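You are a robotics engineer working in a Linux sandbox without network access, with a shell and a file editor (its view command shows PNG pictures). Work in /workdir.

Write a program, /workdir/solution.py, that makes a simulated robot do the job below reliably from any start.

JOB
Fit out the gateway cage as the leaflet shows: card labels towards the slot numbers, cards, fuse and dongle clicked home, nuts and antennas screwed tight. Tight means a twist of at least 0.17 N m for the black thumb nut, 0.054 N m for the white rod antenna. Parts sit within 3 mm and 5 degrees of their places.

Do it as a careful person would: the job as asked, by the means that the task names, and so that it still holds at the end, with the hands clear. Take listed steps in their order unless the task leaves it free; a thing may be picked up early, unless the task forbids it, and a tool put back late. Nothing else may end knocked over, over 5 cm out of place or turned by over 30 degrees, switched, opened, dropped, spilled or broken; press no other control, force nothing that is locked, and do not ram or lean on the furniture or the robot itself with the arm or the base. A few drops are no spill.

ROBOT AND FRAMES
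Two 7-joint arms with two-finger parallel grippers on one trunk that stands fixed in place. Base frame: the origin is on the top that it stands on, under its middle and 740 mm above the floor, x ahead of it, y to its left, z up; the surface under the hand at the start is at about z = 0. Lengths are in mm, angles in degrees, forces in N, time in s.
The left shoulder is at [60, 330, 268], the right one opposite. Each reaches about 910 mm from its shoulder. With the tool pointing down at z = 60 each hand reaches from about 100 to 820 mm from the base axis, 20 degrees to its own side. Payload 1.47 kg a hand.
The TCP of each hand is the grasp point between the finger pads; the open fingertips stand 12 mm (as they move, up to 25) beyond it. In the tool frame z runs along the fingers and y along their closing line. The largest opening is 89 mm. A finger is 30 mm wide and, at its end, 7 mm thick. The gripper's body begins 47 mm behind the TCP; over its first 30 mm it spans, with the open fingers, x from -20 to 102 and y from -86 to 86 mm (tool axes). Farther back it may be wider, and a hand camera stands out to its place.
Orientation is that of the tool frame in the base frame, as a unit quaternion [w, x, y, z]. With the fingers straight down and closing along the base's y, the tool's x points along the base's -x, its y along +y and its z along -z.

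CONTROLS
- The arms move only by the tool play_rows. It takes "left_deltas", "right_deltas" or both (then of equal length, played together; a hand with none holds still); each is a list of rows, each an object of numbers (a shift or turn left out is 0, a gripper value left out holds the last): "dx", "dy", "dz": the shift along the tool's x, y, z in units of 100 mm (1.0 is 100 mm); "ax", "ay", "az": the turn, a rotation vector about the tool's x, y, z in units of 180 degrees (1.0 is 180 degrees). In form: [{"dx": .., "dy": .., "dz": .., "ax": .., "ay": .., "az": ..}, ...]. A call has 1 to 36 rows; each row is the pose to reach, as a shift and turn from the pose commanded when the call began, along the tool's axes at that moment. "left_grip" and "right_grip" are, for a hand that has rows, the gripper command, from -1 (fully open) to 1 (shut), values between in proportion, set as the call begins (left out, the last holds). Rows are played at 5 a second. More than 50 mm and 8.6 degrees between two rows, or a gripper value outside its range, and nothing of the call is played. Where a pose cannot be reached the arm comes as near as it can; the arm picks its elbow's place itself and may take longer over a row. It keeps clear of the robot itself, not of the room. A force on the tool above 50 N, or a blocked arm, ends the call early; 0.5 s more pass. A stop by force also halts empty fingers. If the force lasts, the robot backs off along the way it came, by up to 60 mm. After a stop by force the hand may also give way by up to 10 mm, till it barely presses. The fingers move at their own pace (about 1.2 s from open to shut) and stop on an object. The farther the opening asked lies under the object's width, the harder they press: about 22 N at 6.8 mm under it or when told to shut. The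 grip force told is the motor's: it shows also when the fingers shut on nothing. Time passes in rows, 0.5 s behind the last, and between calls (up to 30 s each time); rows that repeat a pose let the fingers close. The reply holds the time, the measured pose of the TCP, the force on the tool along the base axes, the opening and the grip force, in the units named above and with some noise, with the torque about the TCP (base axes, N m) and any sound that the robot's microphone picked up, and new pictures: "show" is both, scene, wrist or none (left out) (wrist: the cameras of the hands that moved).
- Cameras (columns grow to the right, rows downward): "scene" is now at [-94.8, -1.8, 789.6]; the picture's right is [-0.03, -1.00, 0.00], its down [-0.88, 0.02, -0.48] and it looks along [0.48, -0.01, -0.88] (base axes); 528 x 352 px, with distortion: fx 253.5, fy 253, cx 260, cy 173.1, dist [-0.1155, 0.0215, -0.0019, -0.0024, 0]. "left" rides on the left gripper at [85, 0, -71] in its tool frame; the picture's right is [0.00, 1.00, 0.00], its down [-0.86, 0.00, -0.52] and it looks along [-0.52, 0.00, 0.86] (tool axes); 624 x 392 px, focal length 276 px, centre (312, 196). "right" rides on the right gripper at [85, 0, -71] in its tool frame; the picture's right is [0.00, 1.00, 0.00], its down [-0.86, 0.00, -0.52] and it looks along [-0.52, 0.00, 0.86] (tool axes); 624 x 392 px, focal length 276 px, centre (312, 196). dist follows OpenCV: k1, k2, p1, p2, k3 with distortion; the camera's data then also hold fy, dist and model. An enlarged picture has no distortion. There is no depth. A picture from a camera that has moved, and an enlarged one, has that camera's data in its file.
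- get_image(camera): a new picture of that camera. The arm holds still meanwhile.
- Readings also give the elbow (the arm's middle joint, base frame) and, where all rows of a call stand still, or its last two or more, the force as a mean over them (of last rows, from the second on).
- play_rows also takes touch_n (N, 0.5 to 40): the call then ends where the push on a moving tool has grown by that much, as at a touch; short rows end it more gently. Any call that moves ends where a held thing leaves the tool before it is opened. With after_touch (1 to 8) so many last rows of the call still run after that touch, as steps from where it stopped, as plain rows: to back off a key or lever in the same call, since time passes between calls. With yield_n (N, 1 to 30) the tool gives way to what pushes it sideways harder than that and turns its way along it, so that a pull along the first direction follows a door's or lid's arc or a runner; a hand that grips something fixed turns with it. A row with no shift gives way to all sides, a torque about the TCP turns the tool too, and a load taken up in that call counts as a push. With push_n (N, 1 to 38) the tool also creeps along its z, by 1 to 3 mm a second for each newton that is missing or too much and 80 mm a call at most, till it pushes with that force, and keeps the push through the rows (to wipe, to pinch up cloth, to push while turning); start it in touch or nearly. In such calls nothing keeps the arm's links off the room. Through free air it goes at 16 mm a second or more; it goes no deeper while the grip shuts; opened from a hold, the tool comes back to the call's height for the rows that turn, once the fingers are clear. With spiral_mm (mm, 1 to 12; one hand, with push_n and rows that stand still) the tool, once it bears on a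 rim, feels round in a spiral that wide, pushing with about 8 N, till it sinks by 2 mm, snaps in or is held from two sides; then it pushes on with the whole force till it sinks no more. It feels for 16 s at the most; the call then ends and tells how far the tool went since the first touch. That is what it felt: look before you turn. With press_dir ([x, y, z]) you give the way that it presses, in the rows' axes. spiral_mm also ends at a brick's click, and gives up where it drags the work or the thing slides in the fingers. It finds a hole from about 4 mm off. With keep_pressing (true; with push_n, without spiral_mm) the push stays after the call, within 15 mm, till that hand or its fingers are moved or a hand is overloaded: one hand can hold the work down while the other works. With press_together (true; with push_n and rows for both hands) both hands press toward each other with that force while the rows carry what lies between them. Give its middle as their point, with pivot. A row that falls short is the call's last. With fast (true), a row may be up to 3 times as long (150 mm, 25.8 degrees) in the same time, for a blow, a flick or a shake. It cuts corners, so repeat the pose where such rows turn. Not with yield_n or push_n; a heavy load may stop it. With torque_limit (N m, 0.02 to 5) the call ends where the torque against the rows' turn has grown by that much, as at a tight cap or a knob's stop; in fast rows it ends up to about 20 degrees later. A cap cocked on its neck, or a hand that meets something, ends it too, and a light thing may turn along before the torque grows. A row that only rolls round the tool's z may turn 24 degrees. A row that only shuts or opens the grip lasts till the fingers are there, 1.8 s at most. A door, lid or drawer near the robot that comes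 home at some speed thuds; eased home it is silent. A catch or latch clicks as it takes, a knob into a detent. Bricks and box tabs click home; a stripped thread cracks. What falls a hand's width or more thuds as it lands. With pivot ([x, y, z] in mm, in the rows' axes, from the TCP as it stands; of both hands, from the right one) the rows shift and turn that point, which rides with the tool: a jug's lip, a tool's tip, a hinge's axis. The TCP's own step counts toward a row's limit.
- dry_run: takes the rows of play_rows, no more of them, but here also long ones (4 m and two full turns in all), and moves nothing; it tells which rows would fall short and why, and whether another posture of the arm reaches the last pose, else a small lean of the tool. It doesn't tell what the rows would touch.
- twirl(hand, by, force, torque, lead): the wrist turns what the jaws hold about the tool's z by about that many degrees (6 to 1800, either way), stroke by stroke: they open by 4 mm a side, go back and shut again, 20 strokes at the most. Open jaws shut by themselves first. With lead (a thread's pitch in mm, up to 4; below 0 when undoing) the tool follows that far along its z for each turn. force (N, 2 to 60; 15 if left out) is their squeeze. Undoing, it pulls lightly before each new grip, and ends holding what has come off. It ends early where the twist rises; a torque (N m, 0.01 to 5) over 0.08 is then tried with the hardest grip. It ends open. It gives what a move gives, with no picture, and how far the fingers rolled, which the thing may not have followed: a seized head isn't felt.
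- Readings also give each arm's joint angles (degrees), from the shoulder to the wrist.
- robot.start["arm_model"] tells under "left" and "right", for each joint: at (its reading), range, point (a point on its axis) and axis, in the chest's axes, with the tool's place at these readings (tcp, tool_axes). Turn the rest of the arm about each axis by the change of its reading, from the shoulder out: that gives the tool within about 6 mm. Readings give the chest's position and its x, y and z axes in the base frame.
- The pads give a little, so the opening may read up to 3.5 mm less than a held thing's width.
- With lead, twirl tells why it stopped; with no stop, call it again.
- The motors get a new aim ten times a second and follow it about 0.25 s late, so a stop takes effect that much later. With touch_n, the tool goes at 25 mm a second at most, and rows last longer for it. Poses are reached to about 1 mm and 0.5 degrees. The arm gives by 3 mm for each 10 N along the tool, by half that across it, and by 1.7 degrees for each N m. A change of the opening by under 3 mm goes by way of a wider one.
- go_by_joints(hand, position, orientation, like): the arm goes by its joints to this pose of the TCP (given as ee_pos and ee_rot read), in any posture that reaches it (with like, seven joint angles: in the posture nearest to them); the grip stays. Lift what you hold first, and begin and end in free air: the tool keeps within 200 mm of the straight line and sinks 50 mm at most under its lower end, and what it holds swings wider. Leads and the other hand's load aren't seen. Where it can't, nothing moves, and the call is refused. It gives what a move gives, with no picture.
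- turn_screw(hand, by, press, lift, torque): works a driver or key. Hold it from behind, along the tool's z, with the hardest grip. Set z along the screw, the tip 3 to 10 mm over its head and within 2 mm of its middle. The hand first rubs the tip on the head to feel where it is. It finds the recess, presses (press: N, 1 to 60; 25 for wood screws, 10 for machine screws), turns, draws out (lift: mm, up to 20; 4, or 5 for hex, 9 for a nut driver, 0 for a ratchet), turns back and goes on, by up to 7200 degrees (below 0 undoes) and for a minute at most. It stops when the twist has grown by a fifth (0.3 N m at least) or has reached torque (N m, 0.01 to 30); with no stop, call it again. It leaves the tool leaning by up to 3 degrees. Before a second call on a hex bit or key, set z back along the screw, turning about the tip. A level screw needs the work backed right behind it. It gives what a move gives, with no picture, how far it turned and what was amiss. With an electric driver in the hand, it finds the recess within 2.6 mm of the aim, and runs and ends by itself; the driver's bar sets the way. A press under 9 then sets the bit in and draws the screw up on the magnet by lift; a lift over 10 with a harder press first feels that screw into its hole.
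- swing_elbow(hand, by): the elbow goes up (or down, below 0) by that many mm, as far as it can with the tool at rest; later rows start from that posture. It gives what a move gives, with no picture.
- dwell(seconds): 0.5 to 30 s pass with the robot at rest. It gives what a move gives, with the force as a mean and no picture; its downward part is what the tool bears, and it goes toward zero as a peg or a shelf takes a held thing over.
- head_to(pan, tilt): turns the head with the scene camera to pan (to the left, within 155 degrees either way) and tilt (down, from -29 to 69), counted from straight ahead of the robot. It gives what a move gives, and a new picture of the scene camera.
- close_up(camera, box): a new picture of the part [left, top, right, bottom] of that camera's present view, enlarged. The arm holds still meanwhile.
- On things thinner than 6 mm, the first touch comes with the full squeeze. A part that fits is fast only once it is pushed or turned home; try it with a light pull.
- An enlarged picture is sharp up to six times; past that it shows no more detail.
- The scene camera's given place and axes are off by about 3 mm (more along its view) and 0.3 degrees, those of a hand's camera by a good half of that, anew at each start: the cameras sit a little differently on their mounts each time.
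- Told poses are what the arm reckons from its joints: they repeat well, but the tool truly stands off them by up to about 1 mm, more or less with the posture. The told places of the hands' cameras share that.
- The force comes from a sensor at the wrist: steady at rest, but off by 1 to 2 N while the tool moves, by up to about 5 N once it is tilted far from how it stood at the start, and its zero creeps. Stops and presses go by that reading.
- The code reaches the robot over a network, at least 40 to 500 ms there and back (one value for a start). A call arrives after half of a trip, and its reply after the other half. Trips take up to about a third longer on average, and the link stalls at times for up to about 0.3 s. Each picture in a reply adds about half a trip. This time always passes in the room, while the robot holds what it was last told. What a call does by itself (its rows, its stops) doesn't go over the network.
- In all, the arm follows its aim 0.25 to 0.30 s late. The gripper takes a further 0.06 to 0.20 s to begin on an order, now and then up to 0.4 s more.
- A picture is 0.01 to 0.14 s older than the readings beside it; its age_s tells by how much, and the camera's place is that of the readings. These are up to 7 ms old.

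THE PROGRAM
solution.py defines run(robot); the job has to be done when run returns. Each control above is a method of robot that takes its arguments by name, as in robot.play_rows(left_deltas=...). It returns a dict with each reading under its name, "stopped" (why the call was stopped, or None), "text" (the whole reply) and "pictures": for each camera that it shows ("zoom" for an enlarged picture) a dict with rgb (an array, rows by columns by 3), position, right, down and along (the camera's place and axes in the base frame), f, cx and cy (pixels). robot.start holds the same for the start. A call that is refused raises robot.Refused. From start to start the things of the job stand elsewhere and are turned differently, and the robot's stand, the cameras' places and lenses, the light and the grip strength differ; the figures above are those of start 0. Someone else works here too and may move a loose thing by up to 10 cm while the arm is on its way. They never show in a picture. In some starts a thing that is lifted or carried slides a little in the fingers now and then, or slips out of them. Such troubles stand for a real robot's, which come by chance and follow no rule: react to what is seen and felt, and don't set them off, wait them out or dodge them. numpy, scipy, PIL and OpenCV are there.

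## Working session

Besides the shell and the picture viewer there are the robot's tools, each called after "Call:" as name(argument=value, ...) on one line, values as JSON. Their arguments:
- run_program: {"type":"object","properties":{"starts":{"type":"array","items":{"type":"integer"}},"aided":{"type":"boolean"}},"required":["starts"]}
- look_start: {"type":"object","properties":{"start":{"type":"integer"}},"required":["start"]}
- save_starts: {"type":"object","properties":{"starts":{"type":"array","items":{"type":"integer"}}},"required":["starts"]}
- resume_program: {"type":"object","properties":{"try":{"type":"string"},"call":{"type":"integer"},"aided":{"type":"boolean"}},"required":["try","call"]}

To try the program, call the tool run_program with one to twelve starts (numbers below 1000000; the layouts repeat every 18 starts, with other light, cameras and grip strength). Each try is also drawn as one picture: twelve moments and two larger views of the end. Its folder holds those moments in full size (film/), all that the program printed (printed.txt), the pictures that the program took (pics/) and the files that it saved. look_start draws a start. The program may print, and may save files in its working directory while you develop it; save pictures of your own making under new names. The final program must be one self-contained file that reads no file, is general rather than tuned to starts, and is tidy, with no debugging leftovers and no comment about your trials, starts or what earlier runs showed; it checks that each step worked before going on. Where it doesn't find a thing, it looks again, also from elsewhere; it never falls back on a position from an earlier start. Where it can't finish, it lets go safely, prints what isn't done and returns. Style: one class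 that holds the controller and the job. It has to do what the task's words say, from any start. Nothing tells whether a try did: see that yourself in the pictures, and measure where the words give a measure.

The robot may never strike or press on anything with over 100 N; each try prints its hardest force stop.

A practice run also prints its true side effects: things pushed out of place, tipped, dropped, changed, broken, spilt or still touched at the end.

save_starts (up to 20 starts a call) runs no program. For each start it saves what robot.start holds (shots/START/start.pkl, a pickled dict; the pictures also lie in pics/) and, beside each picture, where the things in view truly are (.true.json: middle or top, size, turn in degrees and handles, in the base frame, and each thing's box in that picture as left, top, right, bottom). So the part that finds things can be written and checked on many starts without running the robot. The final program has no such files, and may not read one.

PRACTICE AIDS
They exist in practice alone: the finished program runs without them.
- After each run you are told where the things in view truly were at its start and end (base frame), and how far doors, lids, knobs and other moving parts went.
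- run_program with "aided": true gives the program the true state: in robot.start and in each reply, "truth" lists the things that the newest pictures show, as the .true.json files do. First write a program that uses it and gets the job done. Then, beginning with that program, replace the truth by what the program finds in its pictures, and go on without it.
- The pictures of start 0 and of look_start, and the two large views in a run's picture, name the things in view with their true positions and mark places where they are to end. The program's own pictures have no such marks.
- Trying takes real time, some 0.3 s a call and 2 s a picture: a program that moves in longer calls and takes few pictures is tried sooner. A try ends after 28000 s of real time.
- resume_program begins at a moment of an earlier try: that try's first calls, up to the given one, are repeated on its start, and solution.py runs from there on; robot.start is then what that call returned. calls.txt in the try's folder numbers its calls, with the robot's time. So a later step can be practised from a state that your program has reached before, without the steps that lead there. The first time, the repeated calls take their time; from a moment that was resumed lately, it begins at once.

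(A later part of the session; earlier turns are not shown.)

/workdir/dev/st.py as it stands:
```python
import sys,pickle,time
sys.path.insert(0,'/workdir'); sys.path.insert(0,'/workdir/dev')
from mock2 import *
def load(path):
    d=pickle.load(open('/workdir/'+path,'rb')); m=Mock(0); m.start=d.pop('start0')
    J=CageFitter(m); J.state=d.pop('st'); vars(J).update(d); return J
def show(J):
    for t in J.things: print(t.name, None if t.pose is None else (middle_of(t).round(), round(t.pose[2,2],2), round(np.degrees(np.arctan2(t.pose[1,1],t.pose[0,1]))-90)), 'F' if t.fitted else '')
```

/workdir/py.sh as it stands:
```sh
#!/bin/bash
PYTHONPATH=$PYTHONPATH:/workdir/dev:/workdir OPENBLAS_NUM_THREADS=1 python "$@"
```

Call:
run_program(starts=[108,117,126,135,96,83,86,87,103,101])

```text
start 108: the program ran to its end; ended at 2272 s after 1180 calls; force stops 0; side effects: none; picture: runs/038_start108/film.png
truly, at the start (base frame, mm): gateway cage middle [336.0, -60.0, 51.0], turned -90.0 degrees; white dust filter middle [408.0, -421.0, 48.0], turned -90.0 degrees; fan cassette middle [397.0, -336.0, 48.0], turned -36.0 degrees; lock bar middle [264.0, 224.0, 16.0], turned -90.0 degrees; red supply card middle [408.0, 185.0, 48.0], turned -90.0 degrees; green input card middle [206.0, -186.0, 12.0], turned 167.0 degrees; yellow radio card middle [488.0, 351.0, 49.0], turned 133.0 degrees; black logic card middle [429.0, -201.0, 38.0], turned -89.0 degrees; green input card middle [359.0, 130.0, 48.0], turned -72.0 degrees; blue network card middle [485.0, 60.0, 12.0], turned -25.0 degrees; orange radio card middle [408.0, 225.0, 48.0], turned -90.0 degrees; black thumb nut middle [189.0, -47.0, 9.0], turned -115.0 degrees; black thumb nut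 middle [163.0, 207.0, 9.0], turned 164.0 degrees; brown fuse carrier middle [486.0, -75.0, 17.0], turned -39.0 degrees; purple licence dongle middle [286.0, -370.0, 26.0], turned -90.0 degrees; white rod antenna middle [286.0, -265.0, 36.0], turned -90.0 degrees
truly, at the end (base frame, mm): gateway cage middle [336.0, -60.0, 51.0], turned -90.0 degrees; white dust filter middle [335.0, 37.0, 54.0], turned 90.0 degrees; fan cassette middle [335.0, 17.0, 54.0], turned -90.0 degrees; lock bar middle [289.0, -60.0, 85.0], turned -90.0 degrees; red supply card middle [336.0, -9.0, 54.0], turned -90.0 degrees; green input card middle [336.0, -105.0, 54.0], turned -90.0 degrees; yellow radio card middle [336.0, -57.0, 54.0], turned -90.0 degrees; black logic card middle [336.0, -81.0, 54.0], turned -90.0 degrees; green input card middle [336.0, -33.0, 54.0], turned -90.0 degrees; blue network card middle [336.0, -129.0, 54.0], turned -90.0 degrees; orange radio card middle [336.0, -153.0, 54.0], turned -90.0 degrees; black thumb nut middle [289.0, -174.0, 98.0], turned 120.0 degrees; black thumb nut middle [289.0, 55.0, 98.0], turned 118.0 degrees; brown fuse carrier middle [376.0, -9.0, 97.0], turned -41.0 degrees; purple licence dongle middle [376.0, -81.0, 102.0], turned -90.0 degrees; white rod antenna middle [376.0, -57.0, 116.0], turned -90.0 degrees
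the cage is fitted out

start 117: the program ran to its end; ended at 2284 s after 1195 calls; force stops 0; side effects: none; picture: runs/038_start117/film.png
truly, at the start (base frame, mm): gateway cage middle [336.0, -160.0, 51.0], turned -90.0 degrees; white dust filter middle [408.0, -521.0, 48.0], turned -90.0 degrees; fan cassette middle [149.0, -439.0, 44.0], turned -22.0 degrees; lock bar middle [264.0, 125.0, 16.0], turned -90.0 degrees; red supply card middle [408.0, 84.0, 48.0], turned -91.0 degrees; green input card middle [453.0, -161.0, 8.0], turned 177.0 degrees; yellow radio card middle [492.0, 252.0, 49.0], turned -47.0 degrees; black logic card middle [217.0, -114.0, 8.0], turned -16.0 degrees; green input card middle [409.0, 164.0, 48.0], turned -91.0 degrees; blue network card middle [246.0, 35.0, 20.0], turned 180.0 degrees; orange radio card middle [626.0, 118.0, 8.0], turned -1.0 degrees; black thumb nut middle [316.0, 50.0, 13.0], turned 20.0 degrees; black thumb nut middle [160.0, 25.0, 9.0], turned 77.0 degrees; brown fuse carrier middle [419.0, -301.0, 17.0], turned 107.0 degrees; purple licence dongle middle [286.0, -470.0, 26.0], turned -90.0 degrees; white rod antenna middle [286.0, -365.0, 36.0], turned -90.0 degrees
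truly, at the end (base frame, mm): gateway cage middle [335.0, -160.0, 51.0], turned -90.0 degrees; white dust filter middle [336.0, -63.0, 54.0], turned 90.0 degrees; fan cassette middle [335.0, -83.0, 54.0], turned -91.0 degrees; lock bar middle [288.0, -159.0, 85.0], turned -91.0 degrees; red supply card middle [335.0, -109.0, 54.0], turned -91.0 degrees; green input card middle [335.0, -133.0, 54.0], turned -90.0 degrees; yellow radio card middle [335.0, -157.0, 54.0], turned -91.0 degrees; black logic card middle [335.0, -181.0, 54.0], turned -90.0 degrees; green input card middle [335.0, -205.0, 54.0], turned -90.0 degrees; blue network card middle [334.0, -229.0, 54.0], turned -90.0 degrees; orange radio card middle [334.0, -253.0, 54.0], turned -91.0 degrees; black thumb nut middle [287.0, -274.0, 98.0], turned -153.0 degrees; black thumb nut middle [289.0, -45.0, 98.0], turned 16.0 degrees; brown fuse carrier middle [376.0, -110.0, 97.0], turned 136.0 degrees; purple licence dongle middle [375.0, -181.0, 102.0], turned -90.0 degrees; white rod antenna middle [374.0, -254.0, 116.0], turned -62.0 degrees
the cage is fitted out

start 126: the program ran to its end; ended at 2399 s after 1220 calls; force stops 1, the hardest at 50 N; side effects: none; picture: runs/038_start126/film.png
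truly, at the start (base frame, mm): gateway cage middle [336.0, -60.0, 51.0], turned -90.0 degrees; white dust filter middle [408.0, -421.0, 48.0], turned -90.0 degrees; fan cassette middle [397.0, -336.0, 48.0], turned -36.0 degrees; lock bar middle [264.0, 224.0, 16.0], turned -90.0 degrees; red supply card middle [408.0, 185.0, 48.0], turned -90.0 degrees; green input card middle [206.0, -186.0, 12.0], turned 167.0 degrees; yellow radio card middle [489.0, 351.0, 49.0], turned 133.0 degrees; black logic card middle [429.0, -201.0, 38.0], turned -89.0 degrees; green input card middle [359.0, 130.0, 48.0], turned -73.0 degrees; blue network card middle [485.0, 60.0, 12.0], turned -25.0 degrees; orange radio card middle [408.0, 224.0, 48.0], turned -90.0 degrees; black thumb nut middle [189.0, -48.0, 9.0], turned -115.0 degrees; black thumb nut middle [163.0, 206.0, 9.0], turned 164.0 degrees; brown fuse carrier middle [486.0, -75.0, 17.0], turned -39.0 degrees; purple licence dongle middle [286.0, -370.0, 26.0], turned -90.0 degrees; white rod antenna middle [286.0, -265.0, 36.0], turned -90.0 degrees
truly, at the end (base frame, mm): gateway cage middle [336.0, -60.0, 51.0], turned -90.0 degrees; white dust filter middle [335.0, 37.0, 54.0], turned 90.0 degrees; fan cassette middle [335.0, 17.0, 54.0], turned -90.0 degrees; lock bar middle [288.0, -61.0, 85.0], turned -90.0 degrees; red supply card middle [336.0, -9.0, 54.0], turned -90.0 degrees; green input card middle [336.0, -105.0, 54.0], turned -90.0 degrees; yellow radio card middle [336.0, -57.0, 54.0], turned -90.0 degrees; black logic card middle [336.0, -81.0, 54.0], turned -90.0 degrees; green input card middle [336.0, -33.0, 54.0], turned -90.0 degrees; blue network card middle [336.0, -129.0, 54.0], turned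 -90.0 degrees; orange radio card middle [336.0, -153.0, 54.0], turned -90.0 degrees; black thumb nut middle [289.0, -175.0, 98.0], turned 121.0 degrees; black thumb nut middle [289.0, 54.0, 98.0], turned 112.0 degrees; brown fuse carrier middle [376.0, -9.0, 97.0], turned -40.0 degrees; purple licence dongle middle [376.0, -81.0, 102.0], turned -90.0 degrees; white rod antenna middle [376.0, -153.0, 116.0], turned -94.0 degrees
the cage is fitted out

start 135: the program ran to its end; ended at 2588 s after 1364 calls; force stops 0; side effects: none; picture: runs/038_start135/film.png
truly, at the start (base frame, mm): gateway cage middle [336.0, -160.0, 51.0], turned -90.0 degrees; white dust filter middle [408.0, -521.0, 48.0], turned -90.0 degrees; lock bar middle [264.0, 125.0, 16.0], turned -90.0 degrees; red supply card middle [408.0, 84.0, 48.0], turned -91.0 degrees; green input card middle [453.0, -161.0, 8.0], turned 177.0 degrees; yellow radio card middle [492.0, 252.0, 49.0], turned -47.0 degrees; black logic card middle [217.0, -114.0, 8.0], turned -16.0 degrees; green input card middle [409.0, 164.0, 48.0], turned -91.0 degrees; blue network card middle [246.0, 35.0, 20.0], turned 180.0 degrees; orange radio card middle [626.0, 118.0, 8.0], turned -1.0 degrees; black thumb nut middle [316.0, 50.0, 13.0], turned 20.0 degrees; black thumb nut middle [160.0, 25.0, 9.0], turned 77.0 degrees; brown fuse carrier middle [419.0, -301.0, 17.0], turned 107.0 degrees; purple licence dongle middle [286.0, -470.0, 26.0], turned -90.0 degrees; white rod antenna middle [286.0, -365.0, 36.0], turned -90.0 degrees; white rod antenna middle [286.0, -415.0, 36.0], turned -90.0 degrees
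truly, at the end (base frame, mm): gateway cage middle [336.0, -160.0, 51.0], turned -90.0 degrees; white dust filter middle [336.0, -63.0, 54.0], turned 90.0 degrees; fan cassette middle [336.0, -83.0, 54.0], turned 90.0 degrees; lock bar middle [288.0, -160.0, 85.0], turned -90.0 degrees; red supply card middle [336.0, -109.0, 54.0], turned -90.0 degrees; green input card middle [336.0, -133.0, 54.0], turned -90.0 degrees; yellow radio card middle [336.0, -157.0, 54.0], turned -90.0 degrees; black logic card middle [336.0, -181.0, 54.0], turned -90.0 degrees; green input card middle [336.0, -205.0, 54.0], turned -90.0 degrees; blue network card middle [336.0, -229.0, 54.0], turned -90.0 degrees; orange radio card middle [336.0, -253.0, 54.0], turned -90.0 degrees; black thumb nut middle [289.0, -45.0, 98.0], turned -62.0 degrees; black thumb nut middle [65.0, 35.0, 9.0], turned 89.0 degrees; brown fuse carrier middle [419.0, -301.0, 17.0], turned 107.0 degrees; purple licence dongle middle [286.0, -470.0, 26.0], turned -90.0 degrees; white rod antenna middle [286.0, -365.0, 36.0], turned -90.0 degrees
not done: nut 2, fuse, dongle, antenna of slot 3, antenna of

start 96: the program ran to its end; ended at 2483 s after 1189 calls; force stops 0; side effects: none; picture: runs/038_start96/film.png
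truly, at the start (base frame, mm): gateway cage middle [286.0, -210.0, 51.0], turned -90.0 degrees; white dust filter middle [358.0, -571.0, 48.0], turned -90.0 degrees; fan cassette middle [172.0, -295.0, 44.0], turned -172.0 degrees; lock bar middle [214.0, 75.0, 16.0], turned -90.0 degrees; red supply card middle [434.0, -96.0, 11.0], turned -50.0 degrees; green input card middle [358.0, -415.0, 48.0], turned -90.0 degrees; yellow radio card middle [358.0, 155.0, 48.0], turned -90.0 degrees; green input card middle [138.0, 94.0, 9.0], turned 167.0 degrees; blue network card middle [358.0, -5.0, 48.0], turned -90.0 degrees; orange radio card middle [153.0, -119.0, 8.0], turned 178.0 degrees; black thumb nut middle [350.0, 223.0, 9.0], turned -180.0 degrees; black thumb nut middle [453.0, 8.0, 9.0], turned -27.0 degrees; brown fuse carrier middle [480.0, -623.0, 17.0], turned -30.0 degrees; purple licence dongle middle [236.0, -520.0, 26.0], turned -90.0 degrees; white rod antenna middle [236.0, -415.0, 36.0], turned -90.0 degrees; white rod antenna middle [236.0, -465.0, 36.0], turned -90.0 degrees
truly, at the end (base frame, mm): gateway cage middle [286.0, -210.0, 51.0], turned -90.0 degrees; white dust filter middle [286.0, -113.0, 54.0], turned 90.0 degrees; fan cassette middle [286.0, -133.0, 54.0], turned 90.0 degrees; lock bar middle [238.0, -210.0, 85.0], turned -90.0 degrees; red supply card middle [286.0, -159.0, 54.0], turned -90.0 degrees; green input card middle [286.0, -183.0, 54.0], turned -90.0 degrees; yellow radio card middle [286.0, -207.0, 54.0], turned -90.0 degrees; black logic card middle [286.0, -231.0, 54.0], turned -90.0 degrees; green input card middle [286.0, -255.0, 54.0], turned -90.0 degrees; blue network card middle [286.0, -279.0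, 54.0], turned -90.0 degrees; orange radio card middle [286.0, -303.0, 54.0], turned -90.0 degrees; black thumb nut middle [239.0, -95.0, 98.0], turned 43.0 degrees; black thumb nut middle [239.0, -324.0, 98.0], turned -31.0 degrees; brown fuse carrier middle [326.0, -159.0, 97.0], turned 59.0 degrees; purple licence dongle middle [326.0, -231.0, 102.0], turned -90.0 degrees; white rod antenna middle [326.0, -303.0, 116.0], turned -104.0 degrees
the cage is fitted out

start 83: the program ran to its end; ended at 2682 s after 1381 calls; force stops 1, the hardest at 65 N; side effects: none; picture: runs/038_start83/film.png
truly, at the start (base frame, mm): gateway cage middle [247.0, 28.0, 51.0], turned -3.0 degrees; white dust filter middle [358.0, -371.0, 48.0], turned -90.0 degrees; fan cassette middle [387.0, -252.0, 48.0], turned 8.0 degrees; lock bar middle [214.0, 275.0, 16.0], turned -90.0 degrees; red supply card middle [358.0, 235.0, 48.0], turned -90.0 degrees; green input card middle [434.0, -123.0, 8.0], turned -80.0 degrees; yellow radio card middle [603.0, 275.0, 8.0], turned -33.0 degrees; black logic card middle [153.0, -164.0, 12.0], turned 136.0 degrees; green input card middle [455.0, 81.0, 8.0], turned 0.0 degrees; blue network card middle [281.0, 291.0, 44.0], turned -17.0 degrees; orange radio card middle [358.0, 274.0, 48.0], turned -90.0 degrees; black thumb nut middle [74.0, 146.0, 9.0], turned 120.0 degrees; black thumb nut middle [148.0, 199.0, 9.0], turned -1.0 degrees; brown fuse carrier middle [29.0, -222.0, 17.0], turned 173.0 degrees; purple licence dongle middle [236.0, -320.0, 26.0], turned -90.0 degrees; white rod antenna middle [236.0, -215.0, 36.0], turned -90.0 degrees
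truly, at the end (base frame, mm): gateway cage middle [246.0, 26.0, 51.0], turned -4.0 degrees; white dust filter middle [150.0, 33.0, 54.0], turned -5.0 degrees; fan cassette middle [169.0, 31.0, 54.0], turned -5.0 degrees; lock bar middle [243.0, -22.0, 85.0], turned -5.0 degrees; red supply card middle [196.0, 29.0, 54.0], turned -5.0 degrees; green input card middle [291.0, 22.0, 54.0], turned -4.0 degrees; yellow radio card middle [244.0, 26.0, 54.0], turned -4.0 degrees; black logic card middle [268.0, 24.0, 54.0], turned -4.0 degrees; green input card middle [220.0, 28.0, 54.0], turned -4.0 degrees; blue network card middle [316.0, 20.0, 54.0], turned -4.0 degrees; orange radio card middle [339.0, 18.0, 54.0], turned -4.0 degrees; black thumb nut middle [357.0, -30.0, 98.0], turned 2.0 degrees; black thumb nut middle [129.0, -12.0, 98.0], turned -23.0 degrees; brown fuse carrier middle [199.0, 70.0, 97.0], turned -117.0 degrees; purple licence dongle middle [271.0, 64.0, 102.0], turned -6.0 degrees; white rod antenna middle [247.0, 65.0, 116.0], turned -30.0 degrees
the cage is fitted out

start 86: the program ran to its end; ended at 2088 s after 1048 calls; force stops 0; side effects: none; picture: runs/038_start86/film.png
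truly, at the start (base frame, mm): gateway cage middle [305.0, -44.0, 51.0], turned -78.0 degrees; white dust filter middle [408.0, -421.0, 48.0], turned -90.0 degrees; fan cassette middle [191.0, -512.0, 44.0], turned 97.0 degrees; lock bar middle [253.0, 234.0, 16.0], turned -90.0 degrees; red supply card middle [397.0, 193.0, 48.0], turned -90.0 degrees; green input card middle [420.0, -320.0, 24.0], turned -174.0 degrees; yellow radio card middle [397.0, 313.0, 48.0], turned -90.0 degrees; black logic card middle [474.0, -104.0, 17.0], turned 72.0 degrees; green input card middle [397.0, 273.0, 48.0], turned -90.0 degrees; blue network card middle [396.0, 153.0, 48.0], turned -90.0 degrees; orange radio card middle [397.0, 233.0, 48.0], turned -90.0 degrees; black thumb nut middle [207.0, 315.0, 9.0], turned -32.0 degrees; brown fuse carrier middle [145.0, -254.0, 17.0], turned -80.0 degrees; purple licence dongle middle [286.0, -370.0, 26.0], turned -90.0 degrees; white rod antenna middle [286.0, -265.0, 36.0], turned -90.0 degrees; white rod antenna middle [286.0, -315.0, 36.0], turned -90.0 degrees
truly, at the end (base frame, mm): gateway cage middle [305.0, -44.0, 51.0], turned -78.0 degrees; white dust filter middle [284.0, 51.0, 54.0], turned 102.0 degrees; fan cassette middle [289.0, 31.0, 54.0], turned -78.0 degrees; lock bar middle [259.0, -53.0, 85.0], turned -78.0 degrees; red supply card middle [294.0, 6.0, 54.0], turned -78.0 degrees; green input card middle [315.0, -88.0, 54.0], turned -78.0 degrees; yellow radio card middle [304.0, -41.0, 54.0], turned -78.0 degrees; black logic card middle [310.0, -65.0, 54.0], turned -78.0 degrees; green input card middle [299.0, -17.0, 54.0], turned -78.0 degrees; blue network card middle [320.0, -111.0, 54.0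], turned -78.0 degrees; orange radio card middle [325.0, -135.0, 54.0], turned -78.0 degrees; black thumb nut middle [235.0, 58.0, 98.0], turned -147.0 degrees; black thumb nut middle [283.0, -166.0, 98.0], turned 146.0 degrees; brown fuse carrier middle [333.0, 15.0, 97.0], turned -114.0 degrees; purple licence dongle middle [349.0, -56.0, 102.0], turned -78.0 degrees; white rod antenna middle [364.0, -126.0, 116.0], turned -93.0 degrees
the cage is fitted out

start 87: the program ran to its end; ended at 2879 s after 1207 calls; force stops 0; side effects: none; picture: runs/038_start87/film.png
truly, at the start (base frame, mm): gateway cage middle [366.0, 125.0, 51.0], turned -88.0 degrees; white dust filter middle [408.0, -221.0, 48.0], turned -90.0 degrees; fan cassette middle [111.0, -97.0, 44.0], turned 137.0 degrees; lock bar middle [264.0, 425.0, 16.0], turned -90.0 degrees; green input card middle [195.0, -252.0, 12.0], turned -110.0 degrees; yellow radio card middle [391.0, 317.0, 29.0], turned -32.0 degrees; black logic card middle [223.0, 38.0, 8.0], turned -160.0 degrees; green input card middle [476.0, 195.0, 8.0], turned 16.0 degrees; blue network card middle [251.0, 234.0, 8.0], turned 176.0 degrees; orange radio card middle [408.0, 425.0, 48.0], turned -90.0 degrees; black thumb nut middle [310.0, 487.0, 13.0], turned -67.0 degrees; black thumb nut middle [265.0, 135.0, 9.0], turned -16.0 degrees; brown fuse carrier middle [401.0, -44.0, 21.0], turned 103.0 degrees; purple licence dongle middle [286.0, -170.0, 26.0], turned -90.0 degrees; white rod antenna middle [286.0, -65.0, 36.0], turned -90.0 degrees; white rod antenna middle [286.0, -115.0, 36.0], turned -90.0 degrees
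truly, at the end (base frame, mm): gateway cage middle [366.0, 125.0, 51.0], turned -88.0 degrees; white dust filter middle [364.0, 223.0, 54.0], turned -89.0 degrees; fan cassette middle [364.0, 203.0, 54.0], turned 91.0 degrees; lock bar middle [319.0, 124.0, 85.0], turned 92.0 degrees; red supply card middle [365.0, 177.0, 54.0], turned -88.0 degrees; green input card middle [368.0, 81.0, 54.0], turned -89.0 degrees; yellow radio card middle [366.0, 128.0, 54.0], turned -89.0 degrees; black logic card middle [367.0, 104.0, 54.0], turned -88.0 degrees; green input card middle [366.0, 152.0, 54.0], turned -88.0 degrees; blue network card middle [368.0, 56.0, 54.0], turned -89.0 degrees; orange radio card middle [369.0, 32.0, 54.0], turned -88.0 degrees; black thumb nut middle [322.0, 10.0, 98.0], turned -169.0 degrees; black thumb nut middle [316.0, 239.0, 98.0], turned -40.0 degrees; brown fuse carrier middle [405.0, 178.0, 97.0], turned 150.0 degrees; purple licence dongle middle [407.0, 105.0, 102.0], turned -87.0 degrees; white rod antenna middle [406.0, 129.0, 116.0], turned -39.0 degrees
the cage is fitted out

start 103: the program ran to its end; ended at 2524 s after 1355 calls; force stops 0; side effects: none; picture: runs/038_start103/film.png
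truly, at the start (base frame, mm): gateway cage middle [336.0, 240.0, 51.0], turned -90.0 degrees; white dust filter middle [408.0, -121.0, 48.0], turned -90.0 degrees; fan cassette middle [380.0, -224.0, 44.0], turned -83.0 degrees; lock bar middle [264.0, 525.0, 16.0], turned -90.0 degrees; red supply card middle [480.0, 189.0, 8.0], turned 151.0 degrees; green input card middle [177.0, 136.0, 8.0], turned -116.0 degrees; yellow radio card middle [434.0, 589.0, 28.0], turned 5.0 degrees; black logic card middle [153.0, -28.0, 8.0], turned -162.0 degrees; blue network card middle [408.0, 445.0, 48.0], turned -90.0 degrees; orange radio card middle [408.0, 525.0, 48.0], turned -90.0 degrees; black thumb nut middle [348.0, 390.0, 9.0], turned -104.0 degrees; black thumb nut middle [512.0, 363.0, 9.0], turned -48.0 degrees; brown fuse carrier middle [395.0, 84.0, 17.0], turned -167.0 degrees; purple licence dongle middle [286.0, -70.0, 26.0], turned -90.0 degrees; white rod antenna middle [286.0, 35.0, 36.0], turned -90.0 degrees; white rod antenna middle [286.0, -15.0, 36.0], turned -90.0 degrees
truly, at the end (base frame, mm): gateway cage middle [336.0, 240.0, 51.0], turned -90.0 degrees; white dust filter middle [336.0, 337.0, 54.0], turned 90.0 degrees; fan cassette middle [335.0, 317.0, 54.0], turned 90.0 degrees; lock bar middle [288.0, 239.0, 85.0], turned 90.0 degrees; red supply card middle [336.0, 291.0, 54.0], turned -90.0 degrees; green input card middle [336.0, 267.0, 54.0], turned -90.0 degrees; yellow radio card middle [336.0, 243.0, 54.0], turned -90.0 degrees; black logic card middle [336.0, 219.0, 54.0], turned -90.0 degrees; green input card middle [336.0, 195.0, 54.0], turned -90.0 degrees; blue network card middle [336.0, 171.0, 54.0], turned -90.0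 degrees; orange radio card middle [336.0, 147.0, 54.0], turned -90.0 degrees; black thumb nut middle [289.0, 126.0, 98.0], turned 159.0 degrees; black thumb nut middle [289.0, 355.0, 98.0], turned -18.0 degrees; brown fuse carrier middle [376.0, 291.0, 97.0], turned -151.0 degrees; purple licence dongle middle [376.0, 219.0, 102.0], turned -90.0 degrees; white rod antenna middle [376.0, 147.0, 116.0], turned -79.0 degrees
the cage is fitted out

start 101: the program ran to its end; ended at 3127 s after 1574 calls; force stops 0; side effects: none; picture: runs/038_start101/film.png
truly, at the start (base frame, mm): gateway cage middle [247.0, 28.0, 51.0], turned -3.0 degrees; white dust filter middle [358.0, -371.0, 48.0], turned -90.0 degrees; fan cassette middle [387.0, -252.0, 48.0], turned 8.0 degrees; lock bar middle [214.0, 275.0, 16.0], turned -90.0 degrees; red supply card middle [358.0, 235.0, 48.0], turned -90.0 degrees; green input card middle [434.0, -123.0, 8.0], turned -80.0 degrees; yellow radio card middle [603.0, 275.0, 8.0], turned -33.0 degrees; black logic card middle [153.0, -164.0, 12.0], turned 136.0 degrees; green input card middle [455.0, 81.0, 8.0], turned 0.0 degrees; blue network card middle [281.0, 291.0, 44.0], turned -17.0 degrees; orange radio card middle [358.0, 274.0, 48.0], turned -90.0 degrees; black thumb nut middle [74.0, 146.0, 9.0], turned 120.0 degrees; black thumb nut middle [148.0, 199.0, 9.0], turned -1.0 degrees; brown fuse carrier middle [29.0, -222.0, 17.0], turned 173.0 degrees; purple licence dongle middle [236.0, -320.0, 26.0], turned -90.0 degrees; white rod antenna middle [236.0, -215.0, 36.0], turned -90.0 degrees
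truly, at the end (base frame, mm): gateway cage middle [247.0, 28.0, 51.0], turned -3.0 degrees; white dust filter middle [150.0, 33.0, 54.0], turned -3.0 degrees; fan cassette middle [170.0, 32.0, 54.0], turned -3.0 degrees; lock bar middle [245.0, -20.0, 85.0], turned 177.0 degrees; red supply card middle [196.0, 31.0, 54.0], turned -3.0 degrees; green input card middle [292.0, 25.0, 54.0], turned -3.0 degrees; yellow radio card middle [244.0, 28.0, 54.0], turned -3.0 degrees; black logic card middle [268.0, 27.0, 54.0], turned -3.0 degrees; green input card middle [220.0, 29.0, 54.0], turned -3.0 degrees; blue network card middle [316.0, 24.0, 54.0], turned -3.0 degrees; orange radio card middle [340.0, 23.0, 54.0], turned -3.0 degrees; black thumb nut middle [358.0, -25.0, 98.0], turned 11.0 degrees; black thumb nut middle [130.0, -13.0, 98.0], turned -27.0 degrees; brown fuse carrier middle [198.0, 71.0, 97.0], turned -113.0 degrees; purple licence dongle middle [270.0, 67.0, 102.0], turned -3.0 degrees; white rod antenna middle [342.0, 62.0, 116.0], turned -48.0 degrees
the cage is fitted out
```

```bash
cd /workdir; ls runs | tail -15; wc -l src/*.py
```

```text
036_start85
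037_start13
037_start44
037_start47
037_start78
038_start101
038_start103
038_start108
038_start117
038_start126
038_start135
038_start83
038_start86
038_start87
038_start96
   192 src/00_head.py
    91 src/05_shapes.py
    62 src/06_things.py
   228 src/07_views.py
   231 src/08_search.py
   112 src/09_grasps.py
    47 src/10_class.py
   255 src/20_motion.py
   212 src/30_looking.py
   323 src/40_handling.py
   226 src/50_fitting.py
  1979 total
```

```bash
cd /workdir; grep -c leant runs/038_*/log.txt; ./py.sh dev/t30.py 038 | tail -20; grep SAY runs/038_start135/log.txt | grep -v "is fitted" | cut -c1-220
```

```text
runs/038_start101/log.txt:0
runs/038_start103/log.txt:0
runs/038_start108/log.txt:0
runs/038_start117/log.txt:0
runs/038_start126/log.txt:0
runs/038_start135/log.txt:0
runs/038_start83/log.txt:0
runs/038_start86/log.txt:0
runs/038_start87/log.txt:0
runs/038_start96/log.txt:0
2820 high 396
03883 20 r [-114  -63  -17  155   -7  102 -150] [-108  -59  -17  140   -8  105 -146] 1 -19 247 False False
03883 21 r [-108  -59  -17  140   -8  105 -146] [-114  -52  -11  126   -5  107 -150] 2 -19 329 False False
431 788 SAY the yellow card of slot 3 was caught and has to be grasped anew
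750 1344 SAY the nut 1 has moved
788 1409 SAY there was no way to grasp the nut 1
796 1426 SAY there was no way to grasp the nut 1
895 1597 SAY there was no way to grasp the nut 1
901 1610 SAY there was no way to grasp the nut 1
908 1625 SAY there was no way to grasp the nut 1
915 1638 SAY there was no way to grasp the nut 1
1083 2084 SAY there was no way to grasp the nut 2
1089 2095 SAY there was no way to grasp the nut 2
1095 2110 SAY there was no way to grasp the nut 2
1222 2330 SAY there was no way to grasp the nut 2
1229 2344 SAY there was no way to grasp the nut 2
1236 2358 SAY there was no way to grasp the nut 2
1243 2371 SAY there was no way to grasp the nut 2
1343 2542 SAY there was no way to grasp the nut 2
1350 2556 SAY there was no way to grasp the nut 2
1356 2568 SAY there was no way to grasp the nut 2
1363 2582 SAY there was no way to grasp the nut 2
1364 2588 SAY not done: nut 2, fuse, dongle, antenna of slot 3, antenna of slot 7
```

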